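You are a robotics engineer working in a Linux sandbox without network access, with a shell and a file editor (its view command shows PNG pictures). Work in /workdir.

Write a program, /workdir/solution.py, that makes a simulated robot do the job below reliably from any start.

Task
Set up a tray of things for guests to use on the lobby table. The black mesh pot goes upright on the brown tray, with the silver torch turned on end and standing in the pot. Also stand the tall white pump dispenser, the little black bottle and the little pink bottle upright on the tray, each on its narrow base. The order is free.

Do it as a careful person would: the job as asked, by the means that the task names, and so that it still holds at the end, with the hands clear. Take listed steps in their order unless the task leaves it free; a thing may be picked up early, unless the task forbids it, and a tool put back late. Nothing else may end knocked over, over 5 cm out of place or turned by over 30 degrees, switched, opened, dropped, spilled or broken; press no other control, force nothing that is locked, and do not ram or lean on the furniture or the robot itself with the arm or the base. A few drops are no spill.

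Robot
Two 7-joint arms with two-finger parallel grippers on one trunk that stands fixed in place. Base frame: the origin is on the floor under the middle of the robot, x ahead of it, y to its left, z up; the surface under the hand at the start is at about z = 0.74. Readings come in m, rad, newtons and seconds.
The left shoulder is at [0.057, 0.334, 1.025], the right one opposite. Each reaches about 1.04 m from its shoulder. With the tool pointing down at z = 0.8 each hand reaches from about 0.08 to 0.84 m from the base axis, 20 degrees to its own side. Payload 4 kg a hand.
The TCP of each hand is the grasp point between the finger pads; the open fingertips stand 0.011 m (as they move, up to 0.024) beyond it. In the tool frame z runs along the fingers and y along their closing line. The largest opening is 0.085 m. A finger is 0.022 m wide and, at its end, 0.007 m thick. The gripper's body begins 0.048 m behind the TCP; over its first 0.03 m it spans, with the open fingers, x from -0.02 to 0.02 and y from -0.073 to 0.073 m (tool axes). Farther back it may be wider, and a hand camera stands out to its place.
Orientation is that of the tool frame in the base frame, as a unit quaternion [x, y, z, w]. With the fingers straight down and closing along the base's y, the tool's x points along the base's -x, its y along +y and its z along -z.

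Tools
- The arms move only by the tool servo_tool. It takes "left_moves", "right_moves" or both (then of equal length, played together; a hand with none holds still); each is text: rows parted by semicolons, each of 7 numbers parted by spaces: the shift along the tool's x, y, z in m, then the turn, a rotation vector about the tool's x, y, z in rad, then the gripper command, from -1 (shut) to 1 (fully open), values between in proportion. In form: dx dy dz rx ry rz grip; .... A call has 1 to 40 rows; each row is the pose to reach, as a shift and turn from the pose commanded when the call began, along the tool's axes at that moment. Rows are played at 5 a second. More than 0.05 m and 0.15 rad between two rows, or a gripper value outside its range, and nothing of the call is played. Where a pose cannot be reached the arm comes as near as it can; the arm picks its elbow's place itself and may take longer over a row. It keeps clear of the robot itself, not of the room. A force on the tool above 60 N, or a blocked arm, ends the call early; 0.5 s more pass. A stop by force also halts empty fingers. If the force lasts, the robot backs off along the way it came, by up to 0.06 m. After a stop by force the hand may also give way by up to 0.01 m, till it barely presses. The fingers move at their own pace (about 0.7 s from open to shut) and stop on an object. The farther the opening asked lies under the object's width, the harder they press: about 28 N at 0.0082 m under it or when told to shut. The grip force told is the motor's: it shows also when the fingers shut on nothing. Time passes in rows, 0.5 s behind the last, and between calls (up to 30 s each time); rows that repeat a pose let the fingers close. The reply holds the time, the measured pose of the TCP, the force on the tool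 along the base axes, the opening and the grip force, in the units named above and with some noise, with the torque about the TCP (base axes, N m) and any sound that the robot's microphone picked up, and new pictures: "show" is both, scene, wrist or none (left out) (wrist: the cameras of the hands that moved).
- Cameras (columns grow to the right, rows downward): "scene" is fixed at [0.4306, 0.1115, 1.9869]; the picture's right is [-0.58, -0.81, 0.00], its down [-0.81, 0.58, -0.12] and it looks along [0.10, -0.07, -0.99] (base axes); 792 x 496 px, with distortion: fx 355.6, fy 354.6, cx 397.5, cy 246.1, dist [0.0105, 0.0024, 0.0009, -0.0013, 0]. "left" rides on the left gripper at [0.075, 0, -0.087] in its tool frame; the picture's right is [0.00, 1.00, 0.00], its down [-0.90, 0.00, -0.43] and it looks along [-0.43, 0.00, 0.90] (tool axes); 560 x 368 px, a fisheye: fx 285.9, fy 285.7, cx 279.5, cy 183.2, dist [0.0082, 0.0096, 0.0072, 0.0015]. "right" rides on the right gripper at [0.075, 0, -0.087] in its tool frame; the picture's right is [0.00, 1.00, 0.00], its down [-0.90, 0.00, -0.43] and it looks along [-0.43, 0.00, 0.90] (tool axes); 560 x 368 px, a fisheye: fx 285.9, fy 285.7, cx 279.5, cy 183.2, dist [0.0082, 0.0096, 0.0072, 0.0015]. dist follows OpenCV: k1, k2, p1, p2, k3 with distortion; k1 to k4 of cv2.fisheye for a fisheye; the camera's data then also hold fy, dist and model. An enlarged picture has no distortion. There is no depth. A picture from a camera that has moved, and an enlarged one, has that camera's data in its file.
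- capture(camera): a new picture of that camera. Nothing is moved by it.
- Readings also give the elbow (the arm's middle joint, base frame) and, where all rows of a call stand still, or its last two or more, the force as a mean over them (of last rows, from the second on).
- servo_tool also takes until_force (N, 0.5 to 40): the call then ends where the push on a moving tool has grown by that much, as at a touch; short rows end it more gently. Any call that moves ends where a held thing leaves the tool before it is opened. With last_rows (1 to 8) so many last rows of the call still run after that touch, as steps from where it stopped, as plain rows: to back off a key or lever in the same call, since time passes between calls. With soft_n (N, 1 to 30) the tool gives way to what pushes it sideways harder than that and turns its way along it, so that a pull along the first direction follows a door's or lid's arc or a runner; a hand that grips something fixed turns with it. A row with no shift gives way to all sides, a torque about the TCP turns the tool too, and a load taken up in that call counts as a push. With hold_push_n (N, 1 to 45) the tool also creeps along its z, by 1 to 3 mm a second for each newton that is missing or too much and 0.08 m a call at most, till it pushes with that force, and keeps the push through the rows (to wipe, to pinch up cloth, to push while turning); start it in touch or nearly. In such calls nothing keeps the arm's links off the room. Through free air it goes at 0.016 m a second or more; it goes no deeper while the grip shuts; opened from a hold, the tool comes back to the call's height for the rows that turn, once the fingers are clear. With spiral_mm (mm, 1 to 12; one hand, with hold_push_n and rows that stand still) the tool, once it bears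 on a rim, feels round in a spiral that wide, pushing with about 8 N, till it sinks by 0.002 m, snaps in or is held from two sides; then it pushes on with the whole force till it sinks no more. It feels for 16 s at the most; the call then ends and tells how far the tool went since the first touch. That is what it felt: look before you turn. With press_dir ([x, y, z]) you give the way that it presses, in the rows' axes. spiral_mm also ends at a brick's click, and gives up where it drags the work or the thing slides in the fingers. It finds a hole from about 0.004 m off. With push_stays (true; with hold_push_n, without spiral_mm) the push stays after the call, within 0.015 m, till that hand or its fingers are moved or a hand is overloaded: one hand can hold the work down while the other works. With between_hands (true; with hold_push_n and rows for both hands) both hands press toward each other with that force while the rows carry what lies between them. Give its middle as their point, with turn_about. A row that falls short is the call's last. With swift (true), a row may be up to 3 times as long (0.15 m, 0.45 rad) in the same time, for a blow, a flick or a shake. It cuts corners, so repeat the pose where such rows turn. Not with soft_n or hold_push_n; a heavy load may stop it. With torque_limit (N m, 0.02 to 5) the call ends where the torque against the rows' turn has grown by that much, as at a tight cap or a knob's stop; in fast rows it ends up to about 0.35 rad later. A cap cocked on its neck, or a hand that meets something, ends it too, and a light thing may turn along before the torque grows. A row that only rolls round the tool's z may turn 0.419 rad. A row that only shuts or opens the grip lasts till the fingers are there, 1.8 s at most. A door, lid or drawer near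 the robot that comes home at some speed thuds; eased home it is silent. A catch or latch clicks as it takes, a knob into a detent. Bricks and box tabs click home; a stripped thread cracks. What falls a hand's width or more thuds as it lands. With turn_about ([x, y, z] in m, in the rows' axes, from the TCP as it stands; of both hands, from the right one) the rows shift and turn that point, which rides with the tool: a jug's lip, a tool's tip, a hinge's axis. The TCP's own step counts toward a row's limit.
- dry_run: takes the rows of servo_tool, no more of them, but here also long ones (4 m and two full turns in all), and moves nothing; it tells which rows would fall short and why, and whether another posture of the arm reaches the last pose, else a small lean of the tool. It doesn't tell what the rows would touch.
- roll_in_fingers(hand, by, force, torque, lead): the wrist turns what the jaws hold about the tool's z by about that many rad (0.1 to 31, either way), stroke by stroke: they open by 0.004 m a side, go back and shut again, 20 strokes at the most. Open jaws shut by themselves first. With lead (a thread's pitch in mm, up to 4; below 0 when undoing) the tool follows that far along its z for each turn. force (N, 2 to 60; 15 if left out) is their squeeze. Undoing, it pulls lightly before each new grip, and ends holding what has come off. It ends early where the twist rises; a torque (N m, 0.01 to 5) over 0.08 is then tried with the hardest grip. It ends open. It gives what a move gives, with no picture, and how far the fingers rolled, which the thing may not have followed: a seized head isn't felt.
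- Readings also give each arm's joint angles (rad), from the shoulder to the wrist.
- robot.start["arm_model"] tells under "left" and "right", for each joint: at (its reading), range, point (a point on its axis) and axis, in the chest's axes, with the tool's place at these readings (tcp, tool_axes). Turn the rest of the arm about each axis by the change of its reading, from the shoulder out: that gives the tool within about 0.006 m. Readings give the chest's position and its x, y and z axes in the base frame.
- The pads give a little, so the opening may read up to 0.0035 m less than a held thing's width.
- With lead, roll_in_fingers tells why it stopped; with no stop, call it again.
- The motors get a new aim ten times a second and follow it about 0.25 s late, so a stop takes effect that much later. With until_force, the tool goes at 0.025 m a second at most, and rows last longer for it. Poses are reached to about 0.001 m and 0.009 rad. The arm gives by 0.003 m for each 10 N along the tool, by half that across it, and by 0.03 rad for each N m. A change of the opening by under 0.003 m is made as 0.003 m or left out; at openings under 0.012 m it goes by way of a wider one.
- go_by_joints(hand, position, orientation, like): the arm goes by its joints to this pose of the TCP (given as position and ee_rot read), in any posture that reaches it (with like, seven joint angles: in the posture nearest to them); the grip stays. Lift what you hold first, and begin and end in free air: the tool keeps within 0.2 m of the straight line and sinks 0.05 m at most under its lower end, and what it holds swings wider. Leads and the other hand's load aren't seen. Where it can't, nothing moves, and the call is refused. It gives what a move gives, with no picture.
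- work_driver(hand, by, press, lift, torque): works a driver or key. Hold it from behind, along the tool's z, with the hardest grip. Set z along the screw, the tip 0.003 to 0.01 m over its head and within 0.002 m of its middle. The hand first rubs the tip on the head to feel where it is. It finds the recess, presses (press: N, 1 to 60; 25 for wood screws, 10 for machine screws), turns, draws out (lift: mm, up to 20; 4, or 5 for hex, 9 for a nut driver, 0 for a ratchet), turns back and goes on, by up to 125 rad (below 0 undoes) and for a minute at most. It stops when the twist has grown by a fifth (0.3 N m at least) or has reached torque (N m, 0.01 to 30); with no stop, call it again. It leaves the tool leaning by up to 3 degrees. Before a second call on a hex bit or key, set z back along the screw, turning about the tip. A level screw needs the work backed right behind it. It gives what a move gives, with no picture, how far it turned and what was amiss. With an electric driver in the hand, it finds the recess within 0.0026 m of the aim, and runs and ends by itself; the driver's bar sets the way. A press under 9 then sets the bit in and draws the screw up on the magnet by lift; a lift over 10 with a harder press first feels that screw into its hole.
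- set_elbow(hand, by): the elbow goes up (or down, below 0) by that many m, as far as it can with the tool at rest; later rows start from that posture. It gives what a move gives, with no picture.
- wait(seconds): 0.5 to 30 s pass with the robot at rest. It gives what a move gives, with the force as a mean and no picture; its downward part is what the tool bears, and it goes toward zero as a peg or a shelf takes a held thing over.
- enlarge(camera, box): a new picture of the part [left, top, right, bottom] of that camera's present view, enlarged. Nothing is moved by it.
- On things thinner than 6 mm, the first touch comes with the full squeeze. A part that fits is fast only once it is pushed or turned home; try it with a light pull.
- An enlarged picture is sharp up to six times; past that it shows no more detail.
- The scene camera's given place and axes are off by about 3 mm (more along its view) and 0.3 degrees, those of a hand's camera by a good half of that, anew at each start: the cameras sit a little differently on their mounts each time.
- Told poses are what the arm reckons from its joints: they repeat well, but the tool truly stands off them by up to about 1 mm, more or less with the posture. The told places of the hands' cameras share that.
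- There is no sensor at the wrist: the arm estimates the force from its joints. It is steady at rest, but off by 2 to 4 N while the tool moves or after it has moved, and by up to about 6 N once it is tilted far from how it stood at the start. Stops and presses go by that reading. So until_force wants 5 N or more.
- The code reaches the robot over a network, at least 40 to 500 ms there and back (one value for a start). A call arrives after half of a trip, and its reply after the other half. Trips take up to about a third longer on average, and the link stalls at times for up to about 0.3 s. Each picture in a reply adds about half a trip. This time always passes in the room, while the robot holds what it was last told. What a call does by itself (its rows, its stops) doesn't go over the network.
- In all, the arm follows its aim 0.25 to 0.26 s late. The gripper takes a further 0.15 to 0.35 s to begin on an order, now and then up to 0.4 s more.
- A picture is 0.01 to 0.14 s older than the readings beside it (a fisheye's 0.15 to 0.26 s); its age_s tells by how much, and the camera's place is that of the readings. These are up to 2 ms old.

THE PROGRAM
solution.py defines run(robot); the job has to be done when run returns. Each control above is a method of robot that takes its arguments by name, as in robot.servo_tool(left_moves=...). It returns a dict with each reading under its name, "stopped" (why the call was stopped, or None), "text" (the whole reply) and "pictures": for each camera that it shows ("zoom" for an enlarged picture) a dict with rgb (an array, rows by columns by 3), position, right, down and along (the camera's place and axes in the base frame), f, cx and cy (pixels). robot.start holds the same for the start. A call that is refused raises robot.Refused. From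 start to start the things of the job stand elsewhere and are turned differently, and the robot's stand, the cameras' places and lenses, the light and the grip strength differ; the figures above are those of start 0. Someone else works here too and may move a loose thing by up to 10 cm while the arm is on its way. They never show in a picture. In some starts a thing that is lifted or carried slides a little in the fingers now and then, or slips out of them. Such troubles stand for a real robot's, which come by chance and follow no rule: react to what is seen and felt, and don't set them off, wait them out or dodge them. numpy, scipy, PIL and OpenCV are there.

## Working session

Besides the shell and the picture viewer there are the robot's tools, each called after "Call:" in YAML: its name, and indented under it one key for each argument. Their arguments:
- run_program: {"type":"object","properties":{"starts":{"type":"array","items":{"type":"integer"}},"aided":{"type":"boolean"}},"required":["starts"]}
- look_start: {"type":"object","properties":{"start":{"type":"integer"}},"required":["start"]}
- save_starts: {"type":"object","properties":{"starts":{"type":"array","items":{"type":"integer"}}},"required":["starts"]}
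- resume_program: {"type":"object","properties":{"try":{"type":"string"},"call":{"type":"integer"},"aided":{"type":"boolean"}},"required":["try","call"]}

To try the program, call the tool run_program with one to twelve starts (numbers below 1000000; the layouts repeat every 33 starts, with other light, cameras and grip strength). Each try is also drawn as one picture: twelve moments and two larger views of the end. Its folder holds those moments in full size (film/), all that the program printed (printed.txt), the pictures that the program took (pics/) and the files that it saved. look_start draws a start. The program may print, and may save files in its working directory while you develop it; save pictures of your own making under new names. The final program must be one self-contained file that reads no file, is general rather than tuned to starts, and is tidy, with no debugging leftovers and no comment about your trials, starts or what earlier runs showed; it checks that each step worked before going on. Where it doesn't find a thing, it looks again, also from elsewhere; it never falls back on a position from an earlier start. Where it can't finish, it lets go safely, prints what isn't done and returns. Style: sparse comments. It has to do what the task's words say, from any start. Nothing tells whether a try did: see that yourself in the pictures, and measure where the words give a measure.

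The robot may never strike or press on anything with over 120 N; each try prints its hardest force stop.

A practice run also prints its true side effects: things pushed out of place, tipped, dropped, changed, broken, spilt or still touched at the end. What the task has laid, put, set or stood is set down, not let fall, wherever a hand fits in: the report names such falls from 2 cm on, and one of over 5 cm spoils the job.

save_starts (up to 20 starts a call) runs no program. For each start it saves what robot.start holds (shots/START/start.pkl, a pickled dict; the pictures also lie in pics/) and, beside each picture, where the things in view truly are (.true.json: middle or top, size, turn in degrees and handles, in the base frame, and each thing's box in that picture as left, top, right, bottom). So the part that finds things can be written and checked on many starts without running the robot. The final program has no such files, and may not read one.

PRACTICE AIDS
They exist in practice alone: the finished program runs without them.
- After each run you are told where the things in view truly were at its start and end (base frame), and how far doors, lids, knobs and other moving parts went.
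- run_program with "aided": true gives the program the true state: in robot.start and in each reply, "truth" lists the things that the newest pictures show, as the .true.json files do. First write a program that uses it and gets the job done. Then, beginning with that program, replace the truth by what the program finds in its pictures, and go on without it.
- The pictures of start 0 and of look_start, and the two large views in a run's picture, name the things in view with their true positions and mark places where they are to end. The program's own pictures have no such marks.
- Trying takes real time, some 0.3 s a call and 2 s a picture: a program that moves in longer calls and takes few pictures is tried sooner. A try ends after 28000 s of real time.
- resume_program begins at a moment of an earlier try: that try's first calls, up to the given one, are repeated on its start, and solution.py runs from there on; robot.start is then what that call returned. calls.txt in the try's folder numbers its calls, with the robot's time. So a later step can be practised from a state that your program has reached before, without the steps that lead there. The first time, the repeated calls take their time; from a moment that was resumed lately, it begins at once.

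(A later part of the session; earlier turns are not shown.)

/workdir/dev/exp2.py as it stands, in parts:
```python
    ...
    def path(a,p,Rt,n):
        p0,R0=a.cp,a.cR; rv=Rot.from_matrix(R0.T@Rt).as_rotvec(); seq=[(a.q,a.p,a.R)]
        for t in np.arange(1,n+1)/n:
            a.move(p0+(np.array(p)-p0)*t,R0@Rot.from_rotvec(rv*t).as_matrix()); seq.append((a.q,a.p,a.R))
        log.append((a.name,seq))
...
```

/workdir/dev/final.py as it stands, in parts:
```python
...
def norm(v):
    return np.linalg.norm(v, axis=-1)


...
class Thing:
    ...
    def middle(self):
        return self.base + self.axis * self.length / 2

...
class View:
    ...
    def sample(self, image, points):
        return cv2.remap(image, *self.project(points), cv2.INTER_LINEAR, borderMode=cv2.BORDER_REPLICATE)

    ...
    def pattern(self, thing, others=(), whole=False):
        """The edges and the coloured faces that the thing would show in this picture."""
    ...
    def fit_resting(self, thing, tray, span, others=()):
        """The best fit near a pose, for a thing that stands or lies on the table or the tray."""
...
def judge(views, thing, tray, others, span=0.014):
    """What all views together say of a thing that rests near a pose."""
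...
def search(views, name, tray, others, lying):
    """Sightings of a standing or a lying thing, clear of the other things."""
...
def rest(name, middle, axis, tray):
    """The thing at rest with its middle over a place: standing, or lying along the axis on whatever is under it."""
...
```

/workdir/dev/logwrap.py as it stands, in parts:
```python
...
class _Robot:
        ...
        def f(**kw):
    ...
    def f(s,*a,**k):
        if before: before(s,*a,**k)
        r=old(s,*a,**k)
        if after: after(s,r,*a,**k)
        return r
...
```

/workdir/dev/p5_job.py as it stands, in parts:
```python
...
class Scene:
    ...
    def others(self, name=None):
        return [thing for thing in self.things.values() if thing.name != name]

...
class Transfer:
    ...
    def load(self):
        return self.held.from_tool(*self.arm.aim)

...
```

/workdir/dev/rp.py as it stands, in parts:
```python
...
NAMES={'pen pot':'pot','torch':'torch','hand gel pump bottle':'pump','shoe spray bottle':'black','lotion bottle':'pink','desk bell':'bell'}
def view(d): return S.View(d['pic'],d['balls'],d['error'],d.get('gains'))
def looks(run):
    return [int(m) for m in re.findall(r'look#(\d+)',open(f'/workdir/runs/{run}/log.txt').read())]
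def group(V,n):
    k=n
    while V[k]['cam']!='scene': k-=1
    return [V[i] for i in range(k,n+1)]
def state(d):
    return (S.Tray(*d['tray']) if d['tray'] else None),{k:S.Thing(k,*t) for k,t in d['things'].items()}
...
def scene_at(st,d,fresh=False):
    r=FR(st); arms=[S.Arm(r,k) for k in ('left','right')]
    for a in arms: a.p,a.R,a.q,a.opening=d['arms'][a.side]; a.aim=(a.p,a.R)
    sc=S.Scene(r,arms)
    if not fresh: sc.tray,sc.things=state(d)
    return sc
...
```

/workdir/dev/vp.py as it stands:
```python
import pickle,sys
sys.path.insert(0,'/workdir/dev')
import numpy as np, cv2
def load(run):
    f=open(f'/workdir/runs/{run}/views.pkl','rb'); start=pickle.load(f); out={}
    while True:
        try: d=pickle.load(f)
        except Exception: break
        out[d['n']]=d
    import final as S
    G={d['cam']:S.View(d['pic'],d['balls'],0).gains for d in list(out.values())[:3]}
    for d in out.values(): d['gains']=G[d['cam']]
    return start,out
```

Call:
run_program:
  starts: [236,237,238,239,240,241,242,243,244,245,246,247]
  aided: true

```text
start 236: the program ran to its end; ended at 350 s after 208 calls; force stops 0; side effects: none; picture: runs/025_start236/film.png
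truly, at the start (base frame, m): pen pot middle [0.479, 0.333, 0.789], turned 80.0 degrees; guest room tray middle [0.674, 0.059, 0.75], turned -27.0 degrees; torch middle [0.42, 0.182, 0.762], turned 80.0 degrees; hand gel pump bottle middle [0.836, 0.282, 0.825], turned 58.0 degrees; shoe spray bottle middle [0.42, 0.012, 0.787], turned 33.0 degrees; lotion bottle middle [0.493, -0.138, 0.787], turned 104.0 degrees; hand gel pump middle [0.844, 0.277, 0.934], slid to -0.0 (shut 0.0, open 0.014)
truly, at the end (base frame, m): pen pot middle [0.642, 0.113, 0.793], turned 51.0 degrees; guest room tray middle [0.674, 0.059, 0.75], turned -27.0 degrees; torch middle [0.646, 0.115, 0.83], turned -75.0 degrees; dryer stand middle [4.962, 1.406, 0.631], turned -90.0 degrees; hand gel pump bottle middle [0.781, 0.054, 0.829], turned 106.0 degrees; shoe spray bottle middle [0.662, 0.004, 0.791], turned 9.0 degrees; lotion bottle middle [0.555, 0.058, 0.791], turned 129.0 degrees
truly, parts that move: hand gel pump slides from 0 (shut) to 14 (open) mm: -0 at the start, -0 to -0 on the way, -0 at the end
The tray is set.

start 237: the program ran to its end; ended at 398 s after 231 calls; force stops 0; side effects: none; picture: runs/025_start237/film.png
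truly, at the start (base frame, m): pen pot middle [0.66, 0.154, 0.789], turned -173.0 degrees; guest room tray middle [0.469, 0.038, 0.75], turned 86.0 degrees; torch middle [0.277, 0.071, 0.762], turned 89.0 degrees; hand gel pump bottle middle [0.627, -0.124, 0.825], turned -2.0 degrees; shoe spray bottle middle [0.426, -0.219, 0.787], turned -28.0 degrees; lotion bottle middle [0.216, -0.243, 0.787], turned -50.0 degrees; hand gel pump middle [0.627, -0.133, 0.934], slid to -0.0 (shut 0.0, open 0.014)
truly, at the end (base frame, m): pen pot middle [0.504, 0.095, 0.793], turned 150.0 degrees; guest room tray middle [0.469, 0.038, 0.75], turned 86.0 degrees; torch middle [0.507, 0.099, 0.83], turned -99.0 degrees; dryer stand middle [4.962, 1.406, 0.631], turned -90.0 degrees; hand gel pump bottle middle [0.506, -0.058, 0.829], turned 22.0 degrees; shoe spray bottle middle [0.408, 0.031, 0.791], turned -4.0 degrees; lotion bottle middle [0.422, 0.151, 0.791], turned 22.0 degrees
truly, parts that move: hand gel pump slides from 0 (shut) to 14 (open) mm: -0 at the start, -0 to -0 on the way, -0 at the end
Setback with the mesh pot: it is not between the fingers.
The tray is set.

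start 238: the program ran to its end; ended at 382 s after 245 calls; force stops 0; side effects: none; picture: runs/025_start238/film.png
truly, at the start (base frame, m): pen pot middle [0.287, 0.192, 0.789], turned 76.0 degrees; guest room tray middle [0.466, 0.05, 0.75], turned -90.0 degrees; torch middle [0.246, -0.009, 0.762], turned 89.0 degrees; hand gel pump bottle middle [0.763, 0.154, 0.825], turned 129.0 degrees; shoe spray bottle middle [0.57, -0.276, 0.787], turned -164.0 degrees; lotion bottle middle [0.269, -0.152, 0.787], turned 105.0 degrees; desk bell middle [0.696, -0.21, 0.771], turned -90.0 degrees; hand gel pump middle [0.77, 0.16, 0.934], slid to -0.0 (shut 0.0, open 0.014)
truly, at the end (base frame, m): pen pot middle [0.503, 0.114, 0.793], turned 41.0 degrees; guest room tray middle [0.466, 0.05, 0.75], turned -90.0 degrees; torch middle [0.507, 0.11, 0.83], turned 118.0 degrees; dryer stand middle [4.962, 1.406, 0.631], turned -90.0 degrees; hand gel pump bottle middle [0.513, -0.052, 0.829], turned -170.0 degrees; shoe spray bottle middle [0.407, -0.059, 0.791], turned -128.0 degrees; lotion bottle middle [0.407, 0.036, 0.791], turned 141.0 degrees
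truly, parts that move: hand gel pump slides from 0 (shut) to 14 (open) mm: -0 at the start, -0 to -0 on the way, -0 at the end
Setback with the mesh pot: it slid in the fingers.
The tray is set.

start 239: the program ran to its end; ended at 354 s after 217 calls; force stops 0; side effects: none; picture: runs/025_start239/film.png
truly, at the start (base frame, m): pen pot middle [0.314, 0.294, 0.789], turned 128.0 degrees; guest room tray middle [0.525, 0.041, 0.75], turned -87.0 degrees; torch middle [0.304, 0.138, 0.762], turned 105.0 degrees; hand gel pump bottle middle [0.689, 0.053, 0.825], turned -171.0 degrees; shoe spray bottle middle [0.322, -0.296, 0.787], turned 36.0 degrees; lotion bottle middle [0.339, 0.008, 0.787], turned 39.0 degrees; hand gel pump middle [0.688, 0.062, 0.934], slid to -0.0 (shut 0.0, open 0.014)
truly, at the end (base frame, m): pen pot middle [0.555, 0.111, 0.793], turned 100.0 degrees; guest room tray middle [0.525, 0.041, 0.75], turned -87.0 degrees; torch middle [0.561, 0.111, 0.83], turned 105.0 degrees; dryer stand middle [4.962, 1.356, 0.631], turned -90.0 degrees; hand gel pump bottle middle [0.575, -0.025, 0.829], turned -159.0 degrees; shoe spray bottle middle [0.464, 0.054, 0.791], turned 96.0 degrees; lotion bottle middle [0.472, -0.068, 0.791], turned 15.0 degrees
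truly, parts that move: hand gel pump slides from 0 (shut) to 14 (open) mm: -0 at the start, -0 to -0 on the way, -0 at the end
The tray is set.

start 240: the program ran to its end; ended at 346 s after 216 calls; force stops 0; side effects: none; picture: runs/025_start240/film.png
truly, at the start (base frame, m): pen pot middle [0.669, 0.332, 0.789], turned -147.0 degrees; guest room tray middle [0.488, 0.162, 0.75], turned -94.0 degrees; torch middle [0.254, 0.229, 0.762], turned 50.0 degrees; hand gel pump bottle middle [0.837, -0.058, 0.825], turned 106.0 degrees; shoe spray bottle middle [0.494, -0.047, 0.787], turned 94.0 degrees; lotion bottle middle [0.316, -0.031, 0.787], turned -11.0 degrees; hand gel pump middle [0.846, -0.056, 0.934], slid to -0.0 (shut 0.0, open 0.014)
truly, at the end (base frame, m): pen pot middle [0.525, 0.214, 0.793], turned -180.0 degrees; guest room tray middle [0.488, 0.162, 0.75], turned -94.0 degrees; torch middle [0.528, 0.213, 0.83], turned 116.0 degrees; dryer stand middle [4.962, 1.406, 0.631], turned -90.0 degrees; hand gel pump bottle middle [0.528, 0.061, 0.829], turned -158.0 degrees; shoe spray bottle middle [0.428, 0.129, 0.791], turned 70.0 degrees; lotion bottle middle [0.437, 0.274, 0.791], turned 37.0 degrees
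truly, parts that move: hand gel pump slides from 0 (shut) to 14 (open) mm: -0 at the start, -0 to -0 on the way, -0 at the end
The tray is set.

start 241: the program ran to its end; ended at 342 s after 222 calls; force stops 0; side effects: none; picture: runs/025_start241/film.png
truly, at the start (base frame, m): pen pot middle [0.687, 0.277, 0.789], turned -22.0 degrees; guest room tray middle [0.6, 0.034, 0.75], turned -90.0 degrees; torch middle [0.367, 0.153, 0.762], turned -32.0 degrees; hand gel pump bottle middle [0.778, 0.131, 0.825], turned 52.0 degrees; shoe spray bottle middle [0.469, -0.126, 0.787], turned -92.0 degrees; lotion bottle middle [0.399, 0.059, 0.787], turned -6.0 degrees; hand gel pump middle [0.785, 0.125, 0.934], slid to -0.0 (shut 0.0, open 0.014)
truly, at the end (base frame, m): pen pot middle [0.64, 0.094, 0.793], turned -35.0 degrees; guest room tray middle [0.6, 0.034, 0.75], turned -90.0 degrees; torch middle [0.644, 0.095, 0.83], turned 36.0 degrees; dryer stand middle [5.012, 1.356, 0.631], turned -90.0 degrees; hand gel pump bottle middle [0.644, -0.063, 0.829], turned 64.0 degrees; shoe spray bottle middle [0.543, 0.019, 0.791], turned -92.0 degrees; lotion bottle middle [0.542, 0.139, 0.791], turned 16.0 degrees
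truly, parts that move: hand gel pump slides from 0 (shut) to 14 (open) mm: -0 at the start, -0 to -0 on the way, -0 at the end
Setback with the mesh pot: it is not between the fingers.
The tray is set.

start 242: the program ran to its end; ended at 425 s after 218 calls; force stops 0; side effects: none; picture: runs/025_start242/film.png
truly, at the start (base frame, m): pen pot middle [0.444, 0.221, 0.789], turned -55.0 degrees; guest room tray middle [0.403, -0.105, 0.75], turned 177.0 degrees; torch middle [0.264, 0.119, 0.762], turned -108.0 degrees; hand gel pump bottle middle [0.678, -0.131, 0.825], turned 48.0 degrees; shoe spray bottle middle [0.541, -0.266, 0.787], turned 75.0 degrees; lotion bottle middle [0.281, -0.258, 0.787], turned -44.0 degrees; hand gel pump middle [0.685, -0.137, 0.934], slid to -0.0 (shut 0.0, open 0.014)
truly, at the end (base frame, m): pen pot middle [0.347, -0.059, 0.793], turned -92.0 degrees; guest room tray middle [0.403, -0.105, 0.75], turned 177.0 degrees; torch middle [0.351, -0.061, 0.83], turned 128.0 degrees; dryer stand middle [4.962, 1.308, 0.631], turned -90.0 degrees; hand gel pump bottle middle [0.5, -0.077, 0.829], turned -22.0 degrees; shoe spray bottle middle [0.39, -0.158, 0.791], turned 111.0 degrees; lotion bottle middle [0.293, -0.151, 0.791], turned -55.0 degrees; hand gel pump middle [0.497, -0.086, 0.938], slid to -0.0 (shut 0.0, open 0.014)
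truly, parts that move: hand gel pump slides from 0 (shut) to 14 (open) mm: -0 at the start, -0 to -0 on the way, -0 at the end
Setback with the mesh pot: it is no longer where it was.
The tray is set.

start 243: the program ran to its end; ended at 442 s after 247 calls; force stops 0; side effects: none; picture: runs/025_start243/film.png
truly, at the start (base frame, m): pen pot middle [0.271, 0.293, 0.789], turned 20.0 degrees; guest room tray middle [0.471, 0.029, 0.75], turned 102.0 degrees; torch middle [0.286, -0.012, 0.762], turned -92.0 degrees; hand gel pump bottle middle [0.727, -0.129, 0.825], turned 176.0 degrees; shoe spray bottle middle [0.406, -0.279, 0.787], turned -2.0 degrees; lotion bottle middle [0.289, -0.197, 0.787], turned -121.0 degrees; hand gel pump middle [0.728, -0.12, 0.934], slid to -0.0 (shut 0.0, open 0.014); desk bell middle [0.687, -0.26, 0.771], turned -90.0 degrees
truly, at the end (base frame, m): pen pot middle [0.503, 0.088, 0.793], turned -32.0 degrees; guest room tray middle [0.471, 0.029, 0.75], turned 102.0 degrees; torch middle [0.507, 0.083, 0.83], turned 117.0 degrees; dryer stand middle [4.962, 1.356, 0.631], turned -90.0 degrees; hand gel pump bottle middle [0.535, -0.054, 0.829], turned -120.0 degrees; shoe spray bottle middle [0.417, 0.005, 0.791], turned 70.0 degrees; lotion bottle middle [0.391, 0.122, 0.791], turned -77.0 degrees
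truly, parts that move: hand gel pump slides from 0 (shut) to 14 (open) mm: -0 at the start, -0 to -0 on the way, -0 at the end
Setback with the pump dispenser: it slid in the fingers.
The tray is set.

start 244: the program ran to its end; ended at 632 s after 316 calls; force stops 0; side effects: none; picture: runs/025_start244/film.png
truly, at the start (base frame, m): pen pot middle [0.469, 0.343, 0.789], turned 14.0 degrees; guest room tray middle [0.559, 0.073, 0.75], turned 81.0 degrees; torch middle [0.293, 0.134, 0.762], turned -10.0 degrees; hand gel pump bottle middle [0.838, 0.233, 0.825], turned -124.0 degrees; shoe spray bottle middle [0.469, -0.155, 0.787], turned -31.0 degrees; lotion bottle middle [0.285, -0.188, 0.787], turned 24.0 degrees; hand gel pump middle [0.83, 0.238, 0.934], slid to -0.0 (shut 0.0, open 0.014); desk bell middle [0.73, -0.21, 0.771], turned -90.0 degrees
truly, at the end (base frame, m): pen pot middle [0.585, 0.015, 0.793], turned -18.0 degrees; guest room tray middle [0.559, 0.073, 0.75], turned 81.0 degrees; torch middle [0.586, 0.014, 0.83], turned 104.0 degrees; dryer stand middle [4.962, 1.406, 0.631], turned -90.0 degrees; hand gel pump bottle middle [0.621, 0.163, 0.829], turned 153.0 degrees; shoe spray bottle middle [0.504, 0.094, 0.791], turned -3.0 degrees; lotion bottle middle [0.488, -0.022, 0.791], turned 67.0 degrees; hand gel pump middle [0.625, 0.172, 0.938], slid to -0.0 (shut 0.0, open 0.014)
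truly, parts that move: hand gel pump slides from 0 (shut) to 14 (open) mm: -0 at the start, -0 to -0 on the way, -0 at the end
Setback with the mesh pot: it slid in the fingers.
Setback with the pump dispenser: it slid in the fingers.
Setback with the pump dispenser: it slipped out of the grip.
The tray is set.

start 245: the program ran to its end; ended at 426 s after 242 calls; force stops 0; side effects: none; picture: runs/025_start245/film.png
truly, at the start (base frame, m): pen pot middle [0.675, 0.35, 0.789], turned 50.0 degrees; guest room tray middle [0.584, 0.127, 0.75], turned 92.0 degrees; torch middle [0.323, 0.133, 0.762], turned -114.0 degrees; hand gel pump bottle middle [0.786, 0.197, 0.825], turned -38.0 degrees; shoe spray bottle middle [0.394, 0.007, 0.787], turned 118.0 degrees; lotion bottle middle [0.469, -0.073, 0.787], turned -113.0 degrees; hand gel pump middle [0.78, 0.19, 0.934], slid to -0.0 (shut 0.0, open 0.014)
truly, at the end (base frame, m): pen pot middle [0.612, 0.182, 0.793], turned 22.0 degrees; guest room tray middle [0.584, 0.127, 0.75], turned 92.0 degrees; torch middle [0.613, 0.182, 0.83], turned 64.0 degrees; dryer stand middle [4.962, 1.406, 0.631], turned -90.0 degrees; hand gel pump bottle middle [0.629, 0.033, 0.829], turned -33.0 degrees; shoe spray bottle middle [0.524, 0.114, 0.791], turned 142.0 degrees; lotion bottle middle [0.521, 0.232, 0.791], turned -77.0 degrees
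truly, parts that move: hand gel pump slides from 0 (shut) to 14 (open) mm: -0 at the start, -0 to 0.2 on the way, -0 at the end
Setback with the pump dispenser: it slipped out of the grip.
The tray is set.

start 246: the program ran to its end; ended at 448 s after 215 calls; force stops 0; side effects: none; picture: runs/025_start246/film.png
truly, at the start (base frame, m): pen pot middle [0.325, 0.35, 0.789], turned 140.0 degrees; guest room tray middle [0.465, 0.024, 0.75], turned 103.0 degrees; torch middle [0.28, 0.034, 0.762], turned 89.0 degrees; hand gel pump bottle middle [0.698, -0.04, 0.825], turned 99.0 degrees; shoe spray bottle middle [0.588, -0.213, 0.787], turned -120.0 degrees; lotion bottle middle [0.334, -0.211, 0.787], turned 31.0 degrees; hand gel pump middle [0.707, -0.039, 0.934], slid to -0.0 (shut 0.0, open 0.014); desk bell middle [0.7, -0.21, 0.771], turned -90.0 degrees
truly, at the end (base frame, m): pen pot middle [0.49, 0.084, 0.793], turned 87.0 degrees; guest room tray middle [0.465, 0.024, 0.75], turned 103.0 degrees; torch middle [0.491, 0.08, 0.83], turned -101.0 degrees; dryer stand middle [5.012, 1.406, 0.631], turned -90.0 degrees; hand gel pump bottle middle [0.536, -0.064, 0.829], turned 164.0 degrees; shoe spray bottle middle [0.421, -0.031, 0.791], turned -87.0 degrees; lotion bottle middle [0.387, 0.109, 0.791], turned 67.0 degrees
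truly, parts that move: hand gel pump slides from 0 (shut) to 14 (open) mm: -0 at the start, -0 to -0 on the way, -0 at the end
The tray is set.

start 247: the program ran to its end; ended at 422 s after 236 calls; force stops 0; side effects: none; picture: runs/025_start247/film.png
truly, at the start (base frame, m): pen pot middle [0.744, 0.269, 0.789], turned 87.0 degrees; guest room tray middle [0.606, 0.017, 0.75], turned -110.0 degrees; torch middle [0.537, 0.298, 0.762], turned -140.0 degrees; hand gel pump bottle middle [0.854, -0.016, 0.825], turned 179.0 degrees; shoe spray bottle middle [0.455, -0.248, 0.787], turned 67.0 degrees; lotion bottle middle [0.385, -0.197, 0.787], turned -133.0 degrees
truly, at the end (base frame, m): pen pot middle [0.619, -0.056, 0.793], turned 48.0 degrees; guest room tray middle [0.606, 0.017, 0.75], turned -110.0 degrees; torch middle [0.614, -0.063, 0.83], turned -41.0 degrees; dryer stand middle [5.112, 1.406, 0.631], turned -90.0 degrees; hand gel pump bottle middle [0.682, 0.09, 0.829], turned 155.0 degrees; shoe spray bottle middle [0.553, 0.026, 0.791], turned 55.0 degrees; lotion bottle middle [0.52, -0.063, 0.791], turned -109.0 degrees
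truly, parts that move: hand gel pump slides from 0 (shut) to 14 (open) mm: -0 at the start, -0 to -0 on the way, -0 at the end
Setback with the mesh pot: it is not between the fingers.
The tray is set.
```

```bash
cd /workdir; ls runs | grep 025 | wc -l; for f in runs/025*/log.txt; do if grep -q "SETBACK" $f; then echo "== $f"; grep -B2 -A3 "SETBACK" $f | cut -c1-165; fi; done
```

```text
12
== runs/025_start237/log.txt
[10 41s]   look#6 tray 0.79 e0 |pump? 0.60 e5 |black 0.78 e1 |pink 0.74 e0 |torch 0.78 e1L |pot 0.63 e2 |bell 0.76 
[14 48s]   look#9 tray 0.73 e0 |pump? 0.60 e5 |black 0.78 e2 |pink 0.75 e1 |torch 0.76 e1L |pot 0.67 e1 |bell 0.76 e6
[17 58s] SETBACK it is not between the fingers
[24 69s]   look#13 tray 0.79 e0 |pump? 0.59 e5 |black 0.77 e2 |pink 0.75 e2 |torch 0.79 e2L |pot? 0.72 e1 |bell 0.75 e5
[24 69s] POT left cost 0.8 tilt 15 cam 1   [0.643 0.252 0.74 ] [0. 0. 1.]
[29 82s]   look#16 tray 0.76 e0 |pump? 0.62 e5 |black 0.77 e2 |pink 0.75 e1 |torch 0.74 e2L |pot 0.61 e2 |bell 0.75 e6
== runs/025_start238/log.txt
[23 56s]    leg#13 True 0.82@0 op 0.0059 rel [-8. 37. 41.] tilt 1 foot 0.786
[25 58s]    leg#14 False 0.06@-4 op 0.0059 rel [-7. 37. 42.] tilt 3 foot 0.783
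[25 58s] SETBACK it slid in the fingers
[25 58s]    PUT BACK op 0.0059
[27 65s]    touch True dz 2 op 0.0059
[34 78s]   look#17 tray 0.73 e2 |pump 0.73 e6 |black 0.73 e3 |pink 0.72 e1 |torch 0.78 e0L |pot? 0.61 e1 |bell 0.69 e4
== runs/025_start241/log.txt
[10 40s]   look#6 tray 0.76 e3 |pump 0.82 e3 |black 0.81 e2 |pink 0.74 e2 |torch 0.71(0.8) e4L |pot? 0.56 e2 |bell 0.73 
[14 46s]   look#9 tray 0.77 e3 |pump 0.79 e3 |black 0.79 e1 |pink 0.63 e2 |torch 0.71(0.9) e4L |pot 0.63 e1 |bell 0.73 
[17 50s] SETBACK it is not between the fingers
[24 61s]   look#13 tray 0.82 e4 |pump 0.74 e3 |black 0.79 e2 |pink 0.74 e3 |torch 0.79 e5L |pot? 0.63 e3 |bell 0.72 
[24 61s] POT left cost 1.2 tilt 30 cam 1   [0.77  0.251 0.74 ] [0. 0. 1.]
[29 74s]   look#16 tray 0.70 e4 |pump 0.80 e2 |black 0.78 e1 |pink 0.74 e3 |torch 0.73(0.9) e5L |pot? 0.58 e1 |bell 0.74 
== runs/025_start242/log.txt
[10 44s]   look#6 tray 0.80 e4 |pump? 0.59 e9 |black 0.75 e4 |pink 0.65 e3 |torch 0.76 e4L |pot 0.66 e5 |bell 0.76 
[14 51s]   look#9 tray 0.78 e4 |pump? 0.52 e11 |black 0.75 e5 |pink 0.63 e3 |torch 0.73 e4L |pot? 0.67 e3 |bell 0.73 
[14 51s] SETBACK it is no longer where it was
[19 67s]   look#12 tray 0.73 e6 |pump? 0.58 e7 |black 0.73 e4 |pink 0.68 e1 |torch 0.74 e0L |pot 0.64 e3 |bell 0.72 
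[19 67s] POT left cost 0.8 tilt 15 cam 1   [0.389 0.237 0.74 ] [0. 0. 1.]
[24 90s]   look#15 tray 0.80 e6 |pump? 0.49 MISSING |black 0.76 e5 |pink 0.70 e5 |torch 0.71 e6L |pot 0.62 e6 |bell 0.73 
== runs/025_start243/log.txt
[100 188s]    shut op 0.0576 rel [-14.   0.   6.] tilt 0 foot 0.74
[103 191s]    leg#56 False 0.26@-10 op 0.0572 rel [-56.   1.  18.] tilt 1 foot 0.741
[103 191s] SETBACK it slid in the fingers
[103 191s]    PUT BACK op 0.0572
[105 194s]    touch True dz 45 op 0.0572
[118 222s]   look#59 tray 0.79 e1 |pump? 0.62 e2 |black 0.78 e1 |pink 0.75 e0 |torch 0.85 e3 |pot 0.66(0.8) e0 |bell 0.75 e3
== runs/025_start244/log.txt
[27 77s]    leg#14 True 0.82@0 op 0.0055 rel [-9. 37. 40.] tilt 2 foot 0.785
[29 79s]    leg#15 False 0.25@6 op 0.0048 rel [-5. 37. 41.] tilt 5 foot 0.782
[29 79s] SETBACK it slid in the fingers
[29 79s]    PUT BACK op 0.0048
[31 88s]    touch True dz 2 op 0.0048
[38 108s]   look#18 tray 0.75 e5 |pump 0.76 e7 |black 0.72 e2 |pink 0.75 e1 |torch 0.75 e2L |pot? 0.66 e3 |bell 0.73 e1
--
[141 293s]    shut op 0.0575 rel [-14.   0.   5.] tilt 0 foot 0.74
[144 297s]    leg#75 False 0.27@-2 op 0.0573 rel [-55.  -0.  20.] tilt 0 foot 0.742
[144 297s] SETBACK it slid in the fingers
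[144 297s]    PUT BACK op 0.0573
[146 301s]    touch True dz 44 op 0.0573
[159 330s]   look#78 tray 0.76 e5 |pump? 0.76 e7 |black 0.72 e1 |pink 0.73 e1 |torch 0.84 e1 |pot 0.64 e2 |bell 0.73 e1
--
[174 376s]    shut op 0.0575 rel [-30.   1.   8.] tilt 0 foot 0.74
[176 379s]   stop: stopped in row 4 (left hand): the held thing left the tool; the commanded pose is now the measured one
[176 379s] SETBACK it slipped out of the grip
[176 379s]    PUT BACK op 0.0347
[178 382s]    touch True dz 52 op 0.0253
[191 414s]   look#90 tray 0.76 e5 |pump? 0.74 e6 |black 0.72 e2 |pink 0.74 e1 |torch 0.84 e1 |pot 0.65 e2 |bell 0.73 e1
== runs/025_start245/log.txt
[98 183s]    shut op 0.0573 rel [-28.  -1.   9.] tilt 0 foot 0.74
[100 185s]   stop: stopped in row 6 (left hand): the held thing left the tool; the commanded pose is now the measured one
[100 185s] SETBACK it slipped out of the grip
[100 185s]    PUT BACK op 0.0273
[102 189s]    touch True dz 69 op 0.0273
[115 214s]   look#57 tray 0.78 e3 |pump? 0.69 e3 |black 0.72 e1 |pink 0.66 e1 |torch 0.69 e3 |pot 0.64(0.8) e3 |bell 0.70 e3
== runs/025_start247/log.txt
[11 46s]   look#6 tray 0.76 e5 |pump 0.69 e2 |black 0.77 e3 |pink 0.72 e3 |torch 0.72 e2L |pot? 0.57 e2 |bell 0.68 
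[15 54s]   look#9 tray 0.76 e5 |pump 0.72 e4 |black 0.77 e3 |pink 0.73 e3 |torch 0.73 e2L |pot 0.63 e2 |bell 0.73 
[18 60s] SETBACK it is not between the fingers
[25 73s]   look#13 tray 0.76 e4 |pump 0.74 e4 |black 0.77 e3 |pink 0.73 e2 |torch 0.78 e2L |pot? 0.65 e3 |bell 0.67 
[25 73s] POT left cost 0.9 tilt 30 cam 1   [0.788 0.199 0.74 ] [0. 0. 1.]
[30 84s]   look#16 tray 0.78 e4 |pump 0.70 e2 |black 0.78 e3 |pink 0.71 e3 |torch 0.75 e6L |pot 0.59 e4 |bell 0.69 
```

```bash
cd /workdir; grep -h "stop:\|sound\|REFUSED\|bold\|staging\|Traceback" runs/025*/log.txt | cut -c1-170; grep -h "touch" runs/025*/log.txt | awk '{print $4,$6}' | sort | uniq -c | tr '\n' ';'; echo; grep -h "real" runs/025*/log.txt | cut -c1-200
```

```text
[176 379s]   stop: stopped in row 4 (left hand): the held thing left the tool; the commanded pose is now the measured one
[100 185s]   stop: stopped in row 6 (left hand): the held thing left the tool; the commanded pose is now the measured one
      4 True -0;      2 True -1;      2 True -2;      2 True -3;      1 True -4;     22 True 0;     15 True 1;      1 True 10;      1 True 19;      5 True 2;      2 True 3;      2 True 4;      1 True 44;      1 True 45;      1 True 52;      2 True 6;      1 True 69;      1 True 7;
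[208 350s] real 1405s cpu 48s {'pot': (0, 0.744), 'torch': (93, 0.745), 'pump': (0, 0.744), 'black': (0, 0.744), 'pink': (0, 0.744), 'bell': (0, 0.74)}
[231 396s] real 1674s cpu 71s {'pot': (0, 0.744), 'torch': (93, 0.745), 'pump': (0, 0.744), 'black': (0, 0.744), 'pink': (0, 0.744), 'bell': (0, 0.74)}
[245 382s] real 1612s cpu 78s {'pot': (0, 0.744), 'torch': (93, 0.745), 'pump': (0, 0.744), 'black': (0, 0.744), 'pink': (0, 0.744), 'bell': (0, 0.74)}
[217 353s] real 1469s cpu 56s {'pot': (0, 0.744), 'torch': (93, 0.745), 'pump': (0, 0.744), 'black': (0, 0.744), 'pink': (0, 0.744), 'bell': (0, 0.74)}
[216 345s] real 1462s cpu 51s {'pot': (0, 0.744), 'torch': (93, 0.745), 'pump': (0, 0.744), 'black': (0, 0.744), 'pink': (0, 0.744), 'bell': (0, 0.74)}
[222 342s] real 1534s cpu 51s {'pot': (0, 0.744), 'torch': (93, 0.745), 'pump': (0, 0.744), 'black': (0, 0.744), 'pink': (0, 0.744), 'bell': (0, 0.74)}
[218 424s] real 1737s cpu 114s {'pot': (0, 0.744), 'torch': (93, 0.745), 'pump': (0, 0.744), 'black': (0, 0.744), 'pink': (0, 0.744), 'bell': (0, 0.74)}
[247 441s] real 1723s cpu 67s {'pot': (0, 0.744), 'torch': (93, 0.745), 'pump': (0, 0.744), 'black': (0, 0.744), 'pink': (0, 0.744), 'bell': (0, 0.74)}
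[316 630s] real 2321s cpu 68s {'pot': (0, 0.744), 'torch': (93, 0.745), 'pump': (0, 0.744), 'black': (0, 0.744), 'pink': (0, 0.744), 'bell': (0, 0.74)}
[242 425s] real 1700s cpu 84s {'pot': (0, 0.744), 'torch': (93, 0.745), 'pump': (0, 0.744), 'black': (0, 0.744), 'pink': (0, 0.744), 'bell': (0, 0.74)}
[215 446s] real 1771s cpu 78s {'pot': (0, 0.744), 'torch': (93, 0.745), 'pump': (0, 0.744), 'black': (0, 0.744), 'pink': (0, 0.744), 'bell': (0, 0.74)}
[236 420s] real 1731s cpu 61s {'pot': (0, 0.744), 'torch': (93, 0.745), 'pump': (0, 0.744), 'black': (0, 0.744), 'pink': (0, 0.744), 'bell': (0, 0.74)}
```

```bash
cd /workdir; export OMP_NUM_THREADS=1 OPENBLAS_NUM_THREADS=1; grep "look#" runs/025_start242/log.txt | grep -o "look#[0-9]* \|pump[^|]*" | tr -d '\n'; echo; python3 dev/show.py 025_start242:1,2,3,13,14,15 025_start237:1,2,3; cat > /tmp/c.py <<'E'
import sys; sys.path.insert(0,'/workdir/dev')
from rp import *
for run,ns in (('025_start242',(10,11,12,13,14,15)),('025_start237',(11,12,13))):
    st,V=load(run)
    for n in ns:
        d=V[n]; v=view(d); tray,T=state(d); x=d['truth']['hand gel pump bottle']; t=S.rest('pump',np.array(x['centre']),S.UP,tray)
        o=[u for u in T.values() if u.name!='pump']; f=v.fit_resting(t,tray,.014,o); p=v.pattern(f.thing,o)
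        print(run,n,d['cam'],round(f.score,2),round(f.seen,2),'white',v.sample(v.maps['white'],p.faces[None]).mean().round(2),'rgb',np.median(v.sample(v.rgb,p.faces[None])[0],0),v.gains)
E
python3 /tmp/c.py
```

```text
look#3 pump? 0.54 e8 look#6 pump? 0.59 e9 look#9 pump? 0.52 e11 look#12 pump? 0.58 e7 look#15 pump? 0.49 MISSING look#18 pump? 0.61 e7 look#32 pump 0.64 e10 look#35 pump? 0.60 e8 look#38 pump 0.68 e7 look#41 pump 0.72 e6 look#52 pump 0.66 e6 look#55 pump? 0.57 e6 look#58 pump? 0.58 e5 look#61 pump? 0.50 e7 look#74 look#77 pump 0.74 e3 look#80 pump 0.74 e2 look#83 pump 0.77 e5 look#97 pump 0.74 e6 look#100 pump 0.74 e3 look#103 pump 0.69 e4 look#106 pump 0.71 e4 look#116 pump 0.71 e9 look#119 pump 0.74 e4 
025_start242 10 scene 0.73 1.0 white 0.74 rgb [245.669 223.585 203.052] [1.007 1.    0.992]
025_start242 11 left 0.61 0.82 white 0.78 rgb [266.738 245.508 221.681] [1.051 1.    0.968]
025_start242 12 right 0.45 1.0 white 0.89 rgb [253.606 249.808 236.843] [1.    1.    1.036]
025_start242 13 scene 0.69 1.0 white 0.68 rgb [234.914 211.416 185.605] [1.007 1.    0.992]
025_start242 14 left 0.11 0.62 white 0.09 rgb [85.652 67.675 54.92 ] [1.051 1.    0.968]
025_start242 15 right 0.44 1.0 white 0.86 rgb [253.476 244.551 228.17 ] [1.    1.    1.036]
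025_start237 11 scene 0.67 1.0 white 0.7 rgb [189.539 170.673 146.429] [1.004 1.    0.998]
025_start237 12 left 0.62 0.92 white 0.72 rgb [247.053 221.415 190.038] [1.005 1.    1.005]
025_start237 13 right 0.51 1.0 white 0.72 rgb [226.107 205.137 183.093] [0.989 1.    1.014]
```

View /workdir/v/a.png

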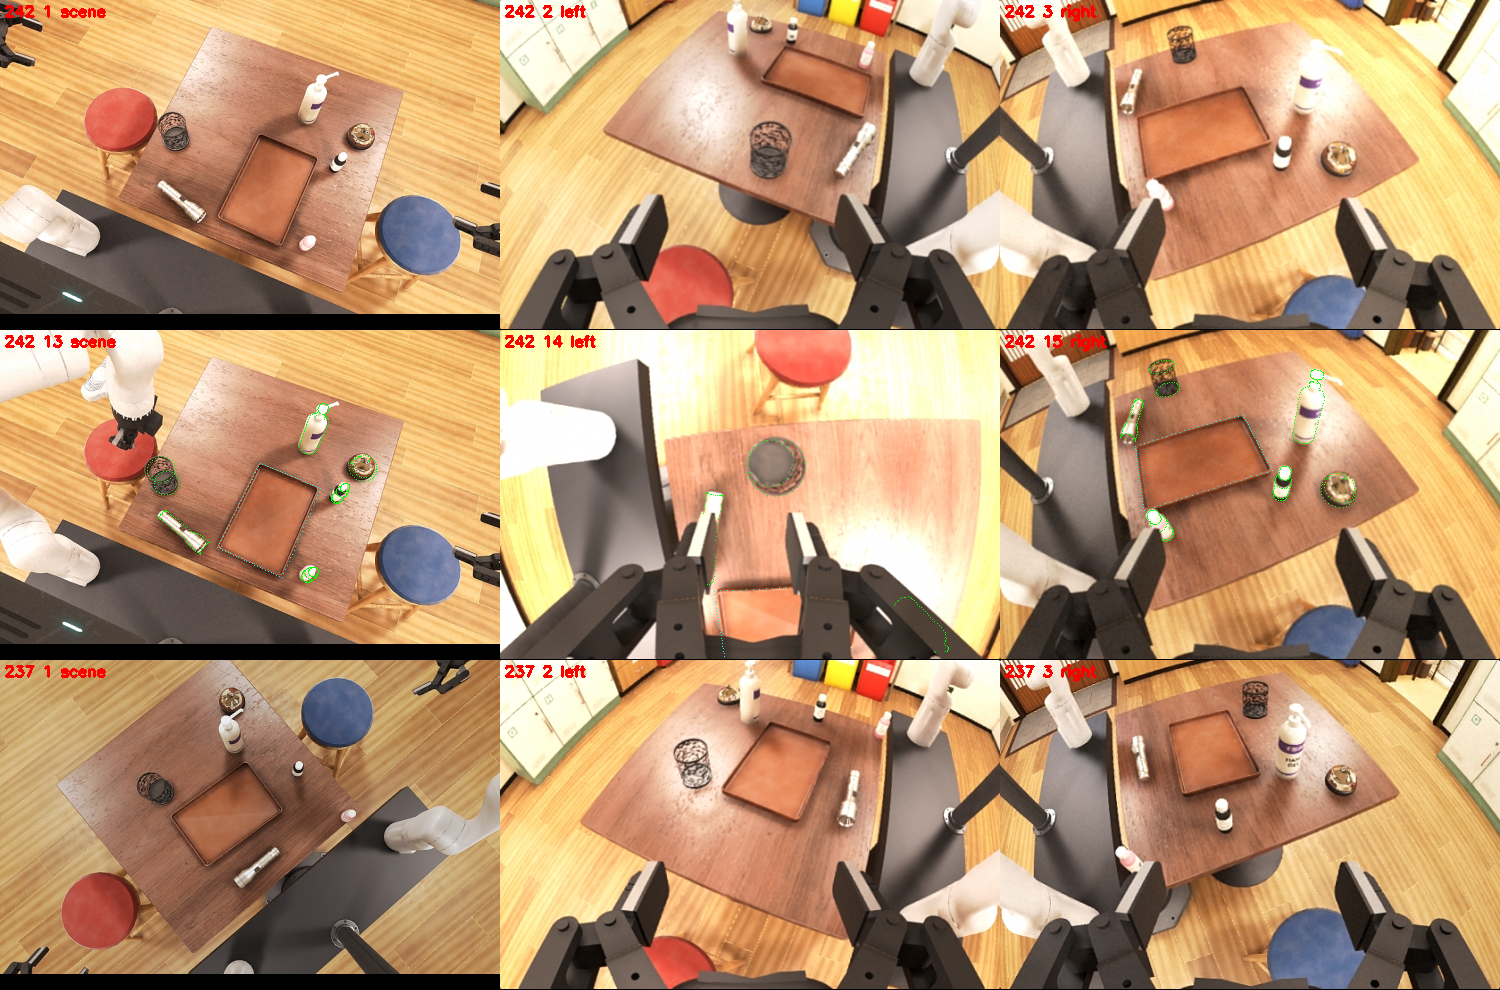

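```bash
cd /workdir; export OMP_NUM_THREADS=1 OPENBLAS_NUM_THREADS=1; cat > dev/ev13.py <<'E'
import sys,glob,os,pickle; sys.path.insert(0,'/workdir/dev')
from rp import *
out=[]; rec=[]
p0=S.pool
def pool(views,s,point):
    rec.append(np.array([(x.score,x.seen,min(1,v.focal/S.norm(point-v.eye)/600)) for v,x in zip(views,s)])); return p0(views,s,point)
S.pool=pool
runs=sorted(os.path.basename(p) for p in glob.glob('/workdir/runs/01[467]_*')+glob.glob('/workdir/runs/025_*'))[int(sys.argv[1])::2]
for run in runs:
    st,V=load(run); L=looks(run); k=0
    for n in L:
        if n+1 not in V and n!=L[-1]: continue
        g=group(V,n); d=g[0]
        if len(g)!=3 or max(abs(abs(a[0][1])-.47) for a in d['arms'].values())>.01: continue
        vs=[view(e) for e in g]; sc=scene_at(st,V[n+1] if n+1 in V else d); tray,T=sc.tray,sc.things; k+=1
        for name,t in T.items():
            x=next((v for kk,v in d['truth'].items() if NAMES.get(kk)==name),None)
            if x and S.norm(t.middle[:2]-x['centre'][:2])>.015: continue
            rec.clear(); r=S.judge(vs,t,tray,sc.others(name))
            if rec: out.append((run,n,name,t.lying,True,rec[-1]))
            if k in (1,4):
                for lying in ((False,True) if name!='bell' else (False,)):
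                    rec.clear(); R=S.search(vs,name,tray,sc.others(),lying); R=[r for r in R if r.seen>0]
                    for r,q in zip(R,rec):
                        if S.norm(r.thing.middle[:2]-t.middle[:2])>.05: out.append((run,n,name,lying,False,q))
    pickle.dump(out,open(f'/tmp/sc{sys.argv[1]}.pkl','wb'))
E
(timeout 560 python3 dev/ev13.py 0 & timeout 560 python3 dev/ev13.py 1; wait) 2>&1 | tail; cat > /tmp/b.py <<'E'
import pickle,numpy as np
np.set_printoptions(precision=2,suppress=True,linewidth=200)
D=pickle.load(open('/tmp/sc0.pkl','rb'))+pickle.load(open('/tmp/sc1.pkl','rb'))
print(len(D),len({d[0] for d in D}))
def P(a,e):
    s,v,c=a.T; w=v*v*c; w2=w*s**e; w2*=w.sum()/w2.sum(); return (s@w2+.03)/(w.sum()+.1)
for e in (0,1):
  for name in sorted({d[2] for d in D}):
    t=sorted(P(d[5],e) for d in D if d[2]==name and d[4]); o=''
    for L in (False,True):
        f=sorted(P(d[5],e) for d in D if d[2]==name and not d[4] and d[3]==L); o+=f' false{"L"*L} {len(f)} {np.array(f[-3:])}'
    print(e,name,len(t),'true',np.array(t[:4]),o)
E
python3 /tmp/b.py
```

```text
2850 36
0 bell 234 true [0.62 0.62 0.63 0.63]  false 56 [0.44 0.44 0.47] falseL 0 []
0 black 234 true [0.62 0.65 0.66 0.66]  false 116 [0.39 0.41 0.41] falseL 151 [0.44 0.45 0.46]
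0 pink 234 true [0.57 0.61 0.62 0.63]  false 4 [0.23 0.24 0.28] falseL 13 [0.18 0.23 0.25]
0 pot 234 true [0.56 0.57 0.58 0.59]  false 23 [0.29 0.31 0.33] falseL 132 [0.4  0.4  0.42]
0 pump 231 true [0.58 0.58 0.58 0.58]  false 115 [0.37 0.39 0.39] falseL 280 [0.44 0.45 0.46]
0 torch 234 true [0.65 0.66 0.66 0.71]  false 280 [0.47 0.49 0.53] falseL 279 [0.41 0.42 0.43]
1 bell 234 true [0.62 0.62 0.63 0.63]  false 56 [0.45 0.45 0.47] falseL 0 []
1 black 234 true [0.63 0.66 0.66 0.67]  false 116 [0.4  0.41 0.44] falseL 151 [0.45 0.45 0.47]
1 pink 234 true [0.6  0.64 0.65 0.66]  false 4 [0.23 0.25  nan] falseL 13 [0.26 0.26 0.26]
1 pot 234 true [0.57 0.58 0.59 0.59]  false 23 [0.36 0.39 0.41] falseL 132 [0.42 0.42 0.43]
1 pump 231 true [0.58 0.59 0.59 0.59]  false 115 [0.4  0.41 0.41] falseL 280 [0.53 0.53 0.53]
1 torch 234 true [0.72 0.73 0.73 0.73]  false 280 [0.78 0.79 0.79] falseL 279 [0.54 0.56 0.56]/tmp/b.py:6: RuntimeWarning: divide by zero encountered in scalar divide
  s,v,c=a.T; w=v*v*c; w2=w*s**e; w2*=w.sum()/w2.sum(); return (s@w2+.03)/(w.sum()+.1)
/tmp/b.py:6: RuntimeWarning: invalid value encountered in multiply
  s,v,c=a.T; w=v*v*c; w2=w*s**e; w2*=w.sum()/w2.sum(); return (s@w2+.03)/(w.sum()+.1)
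```

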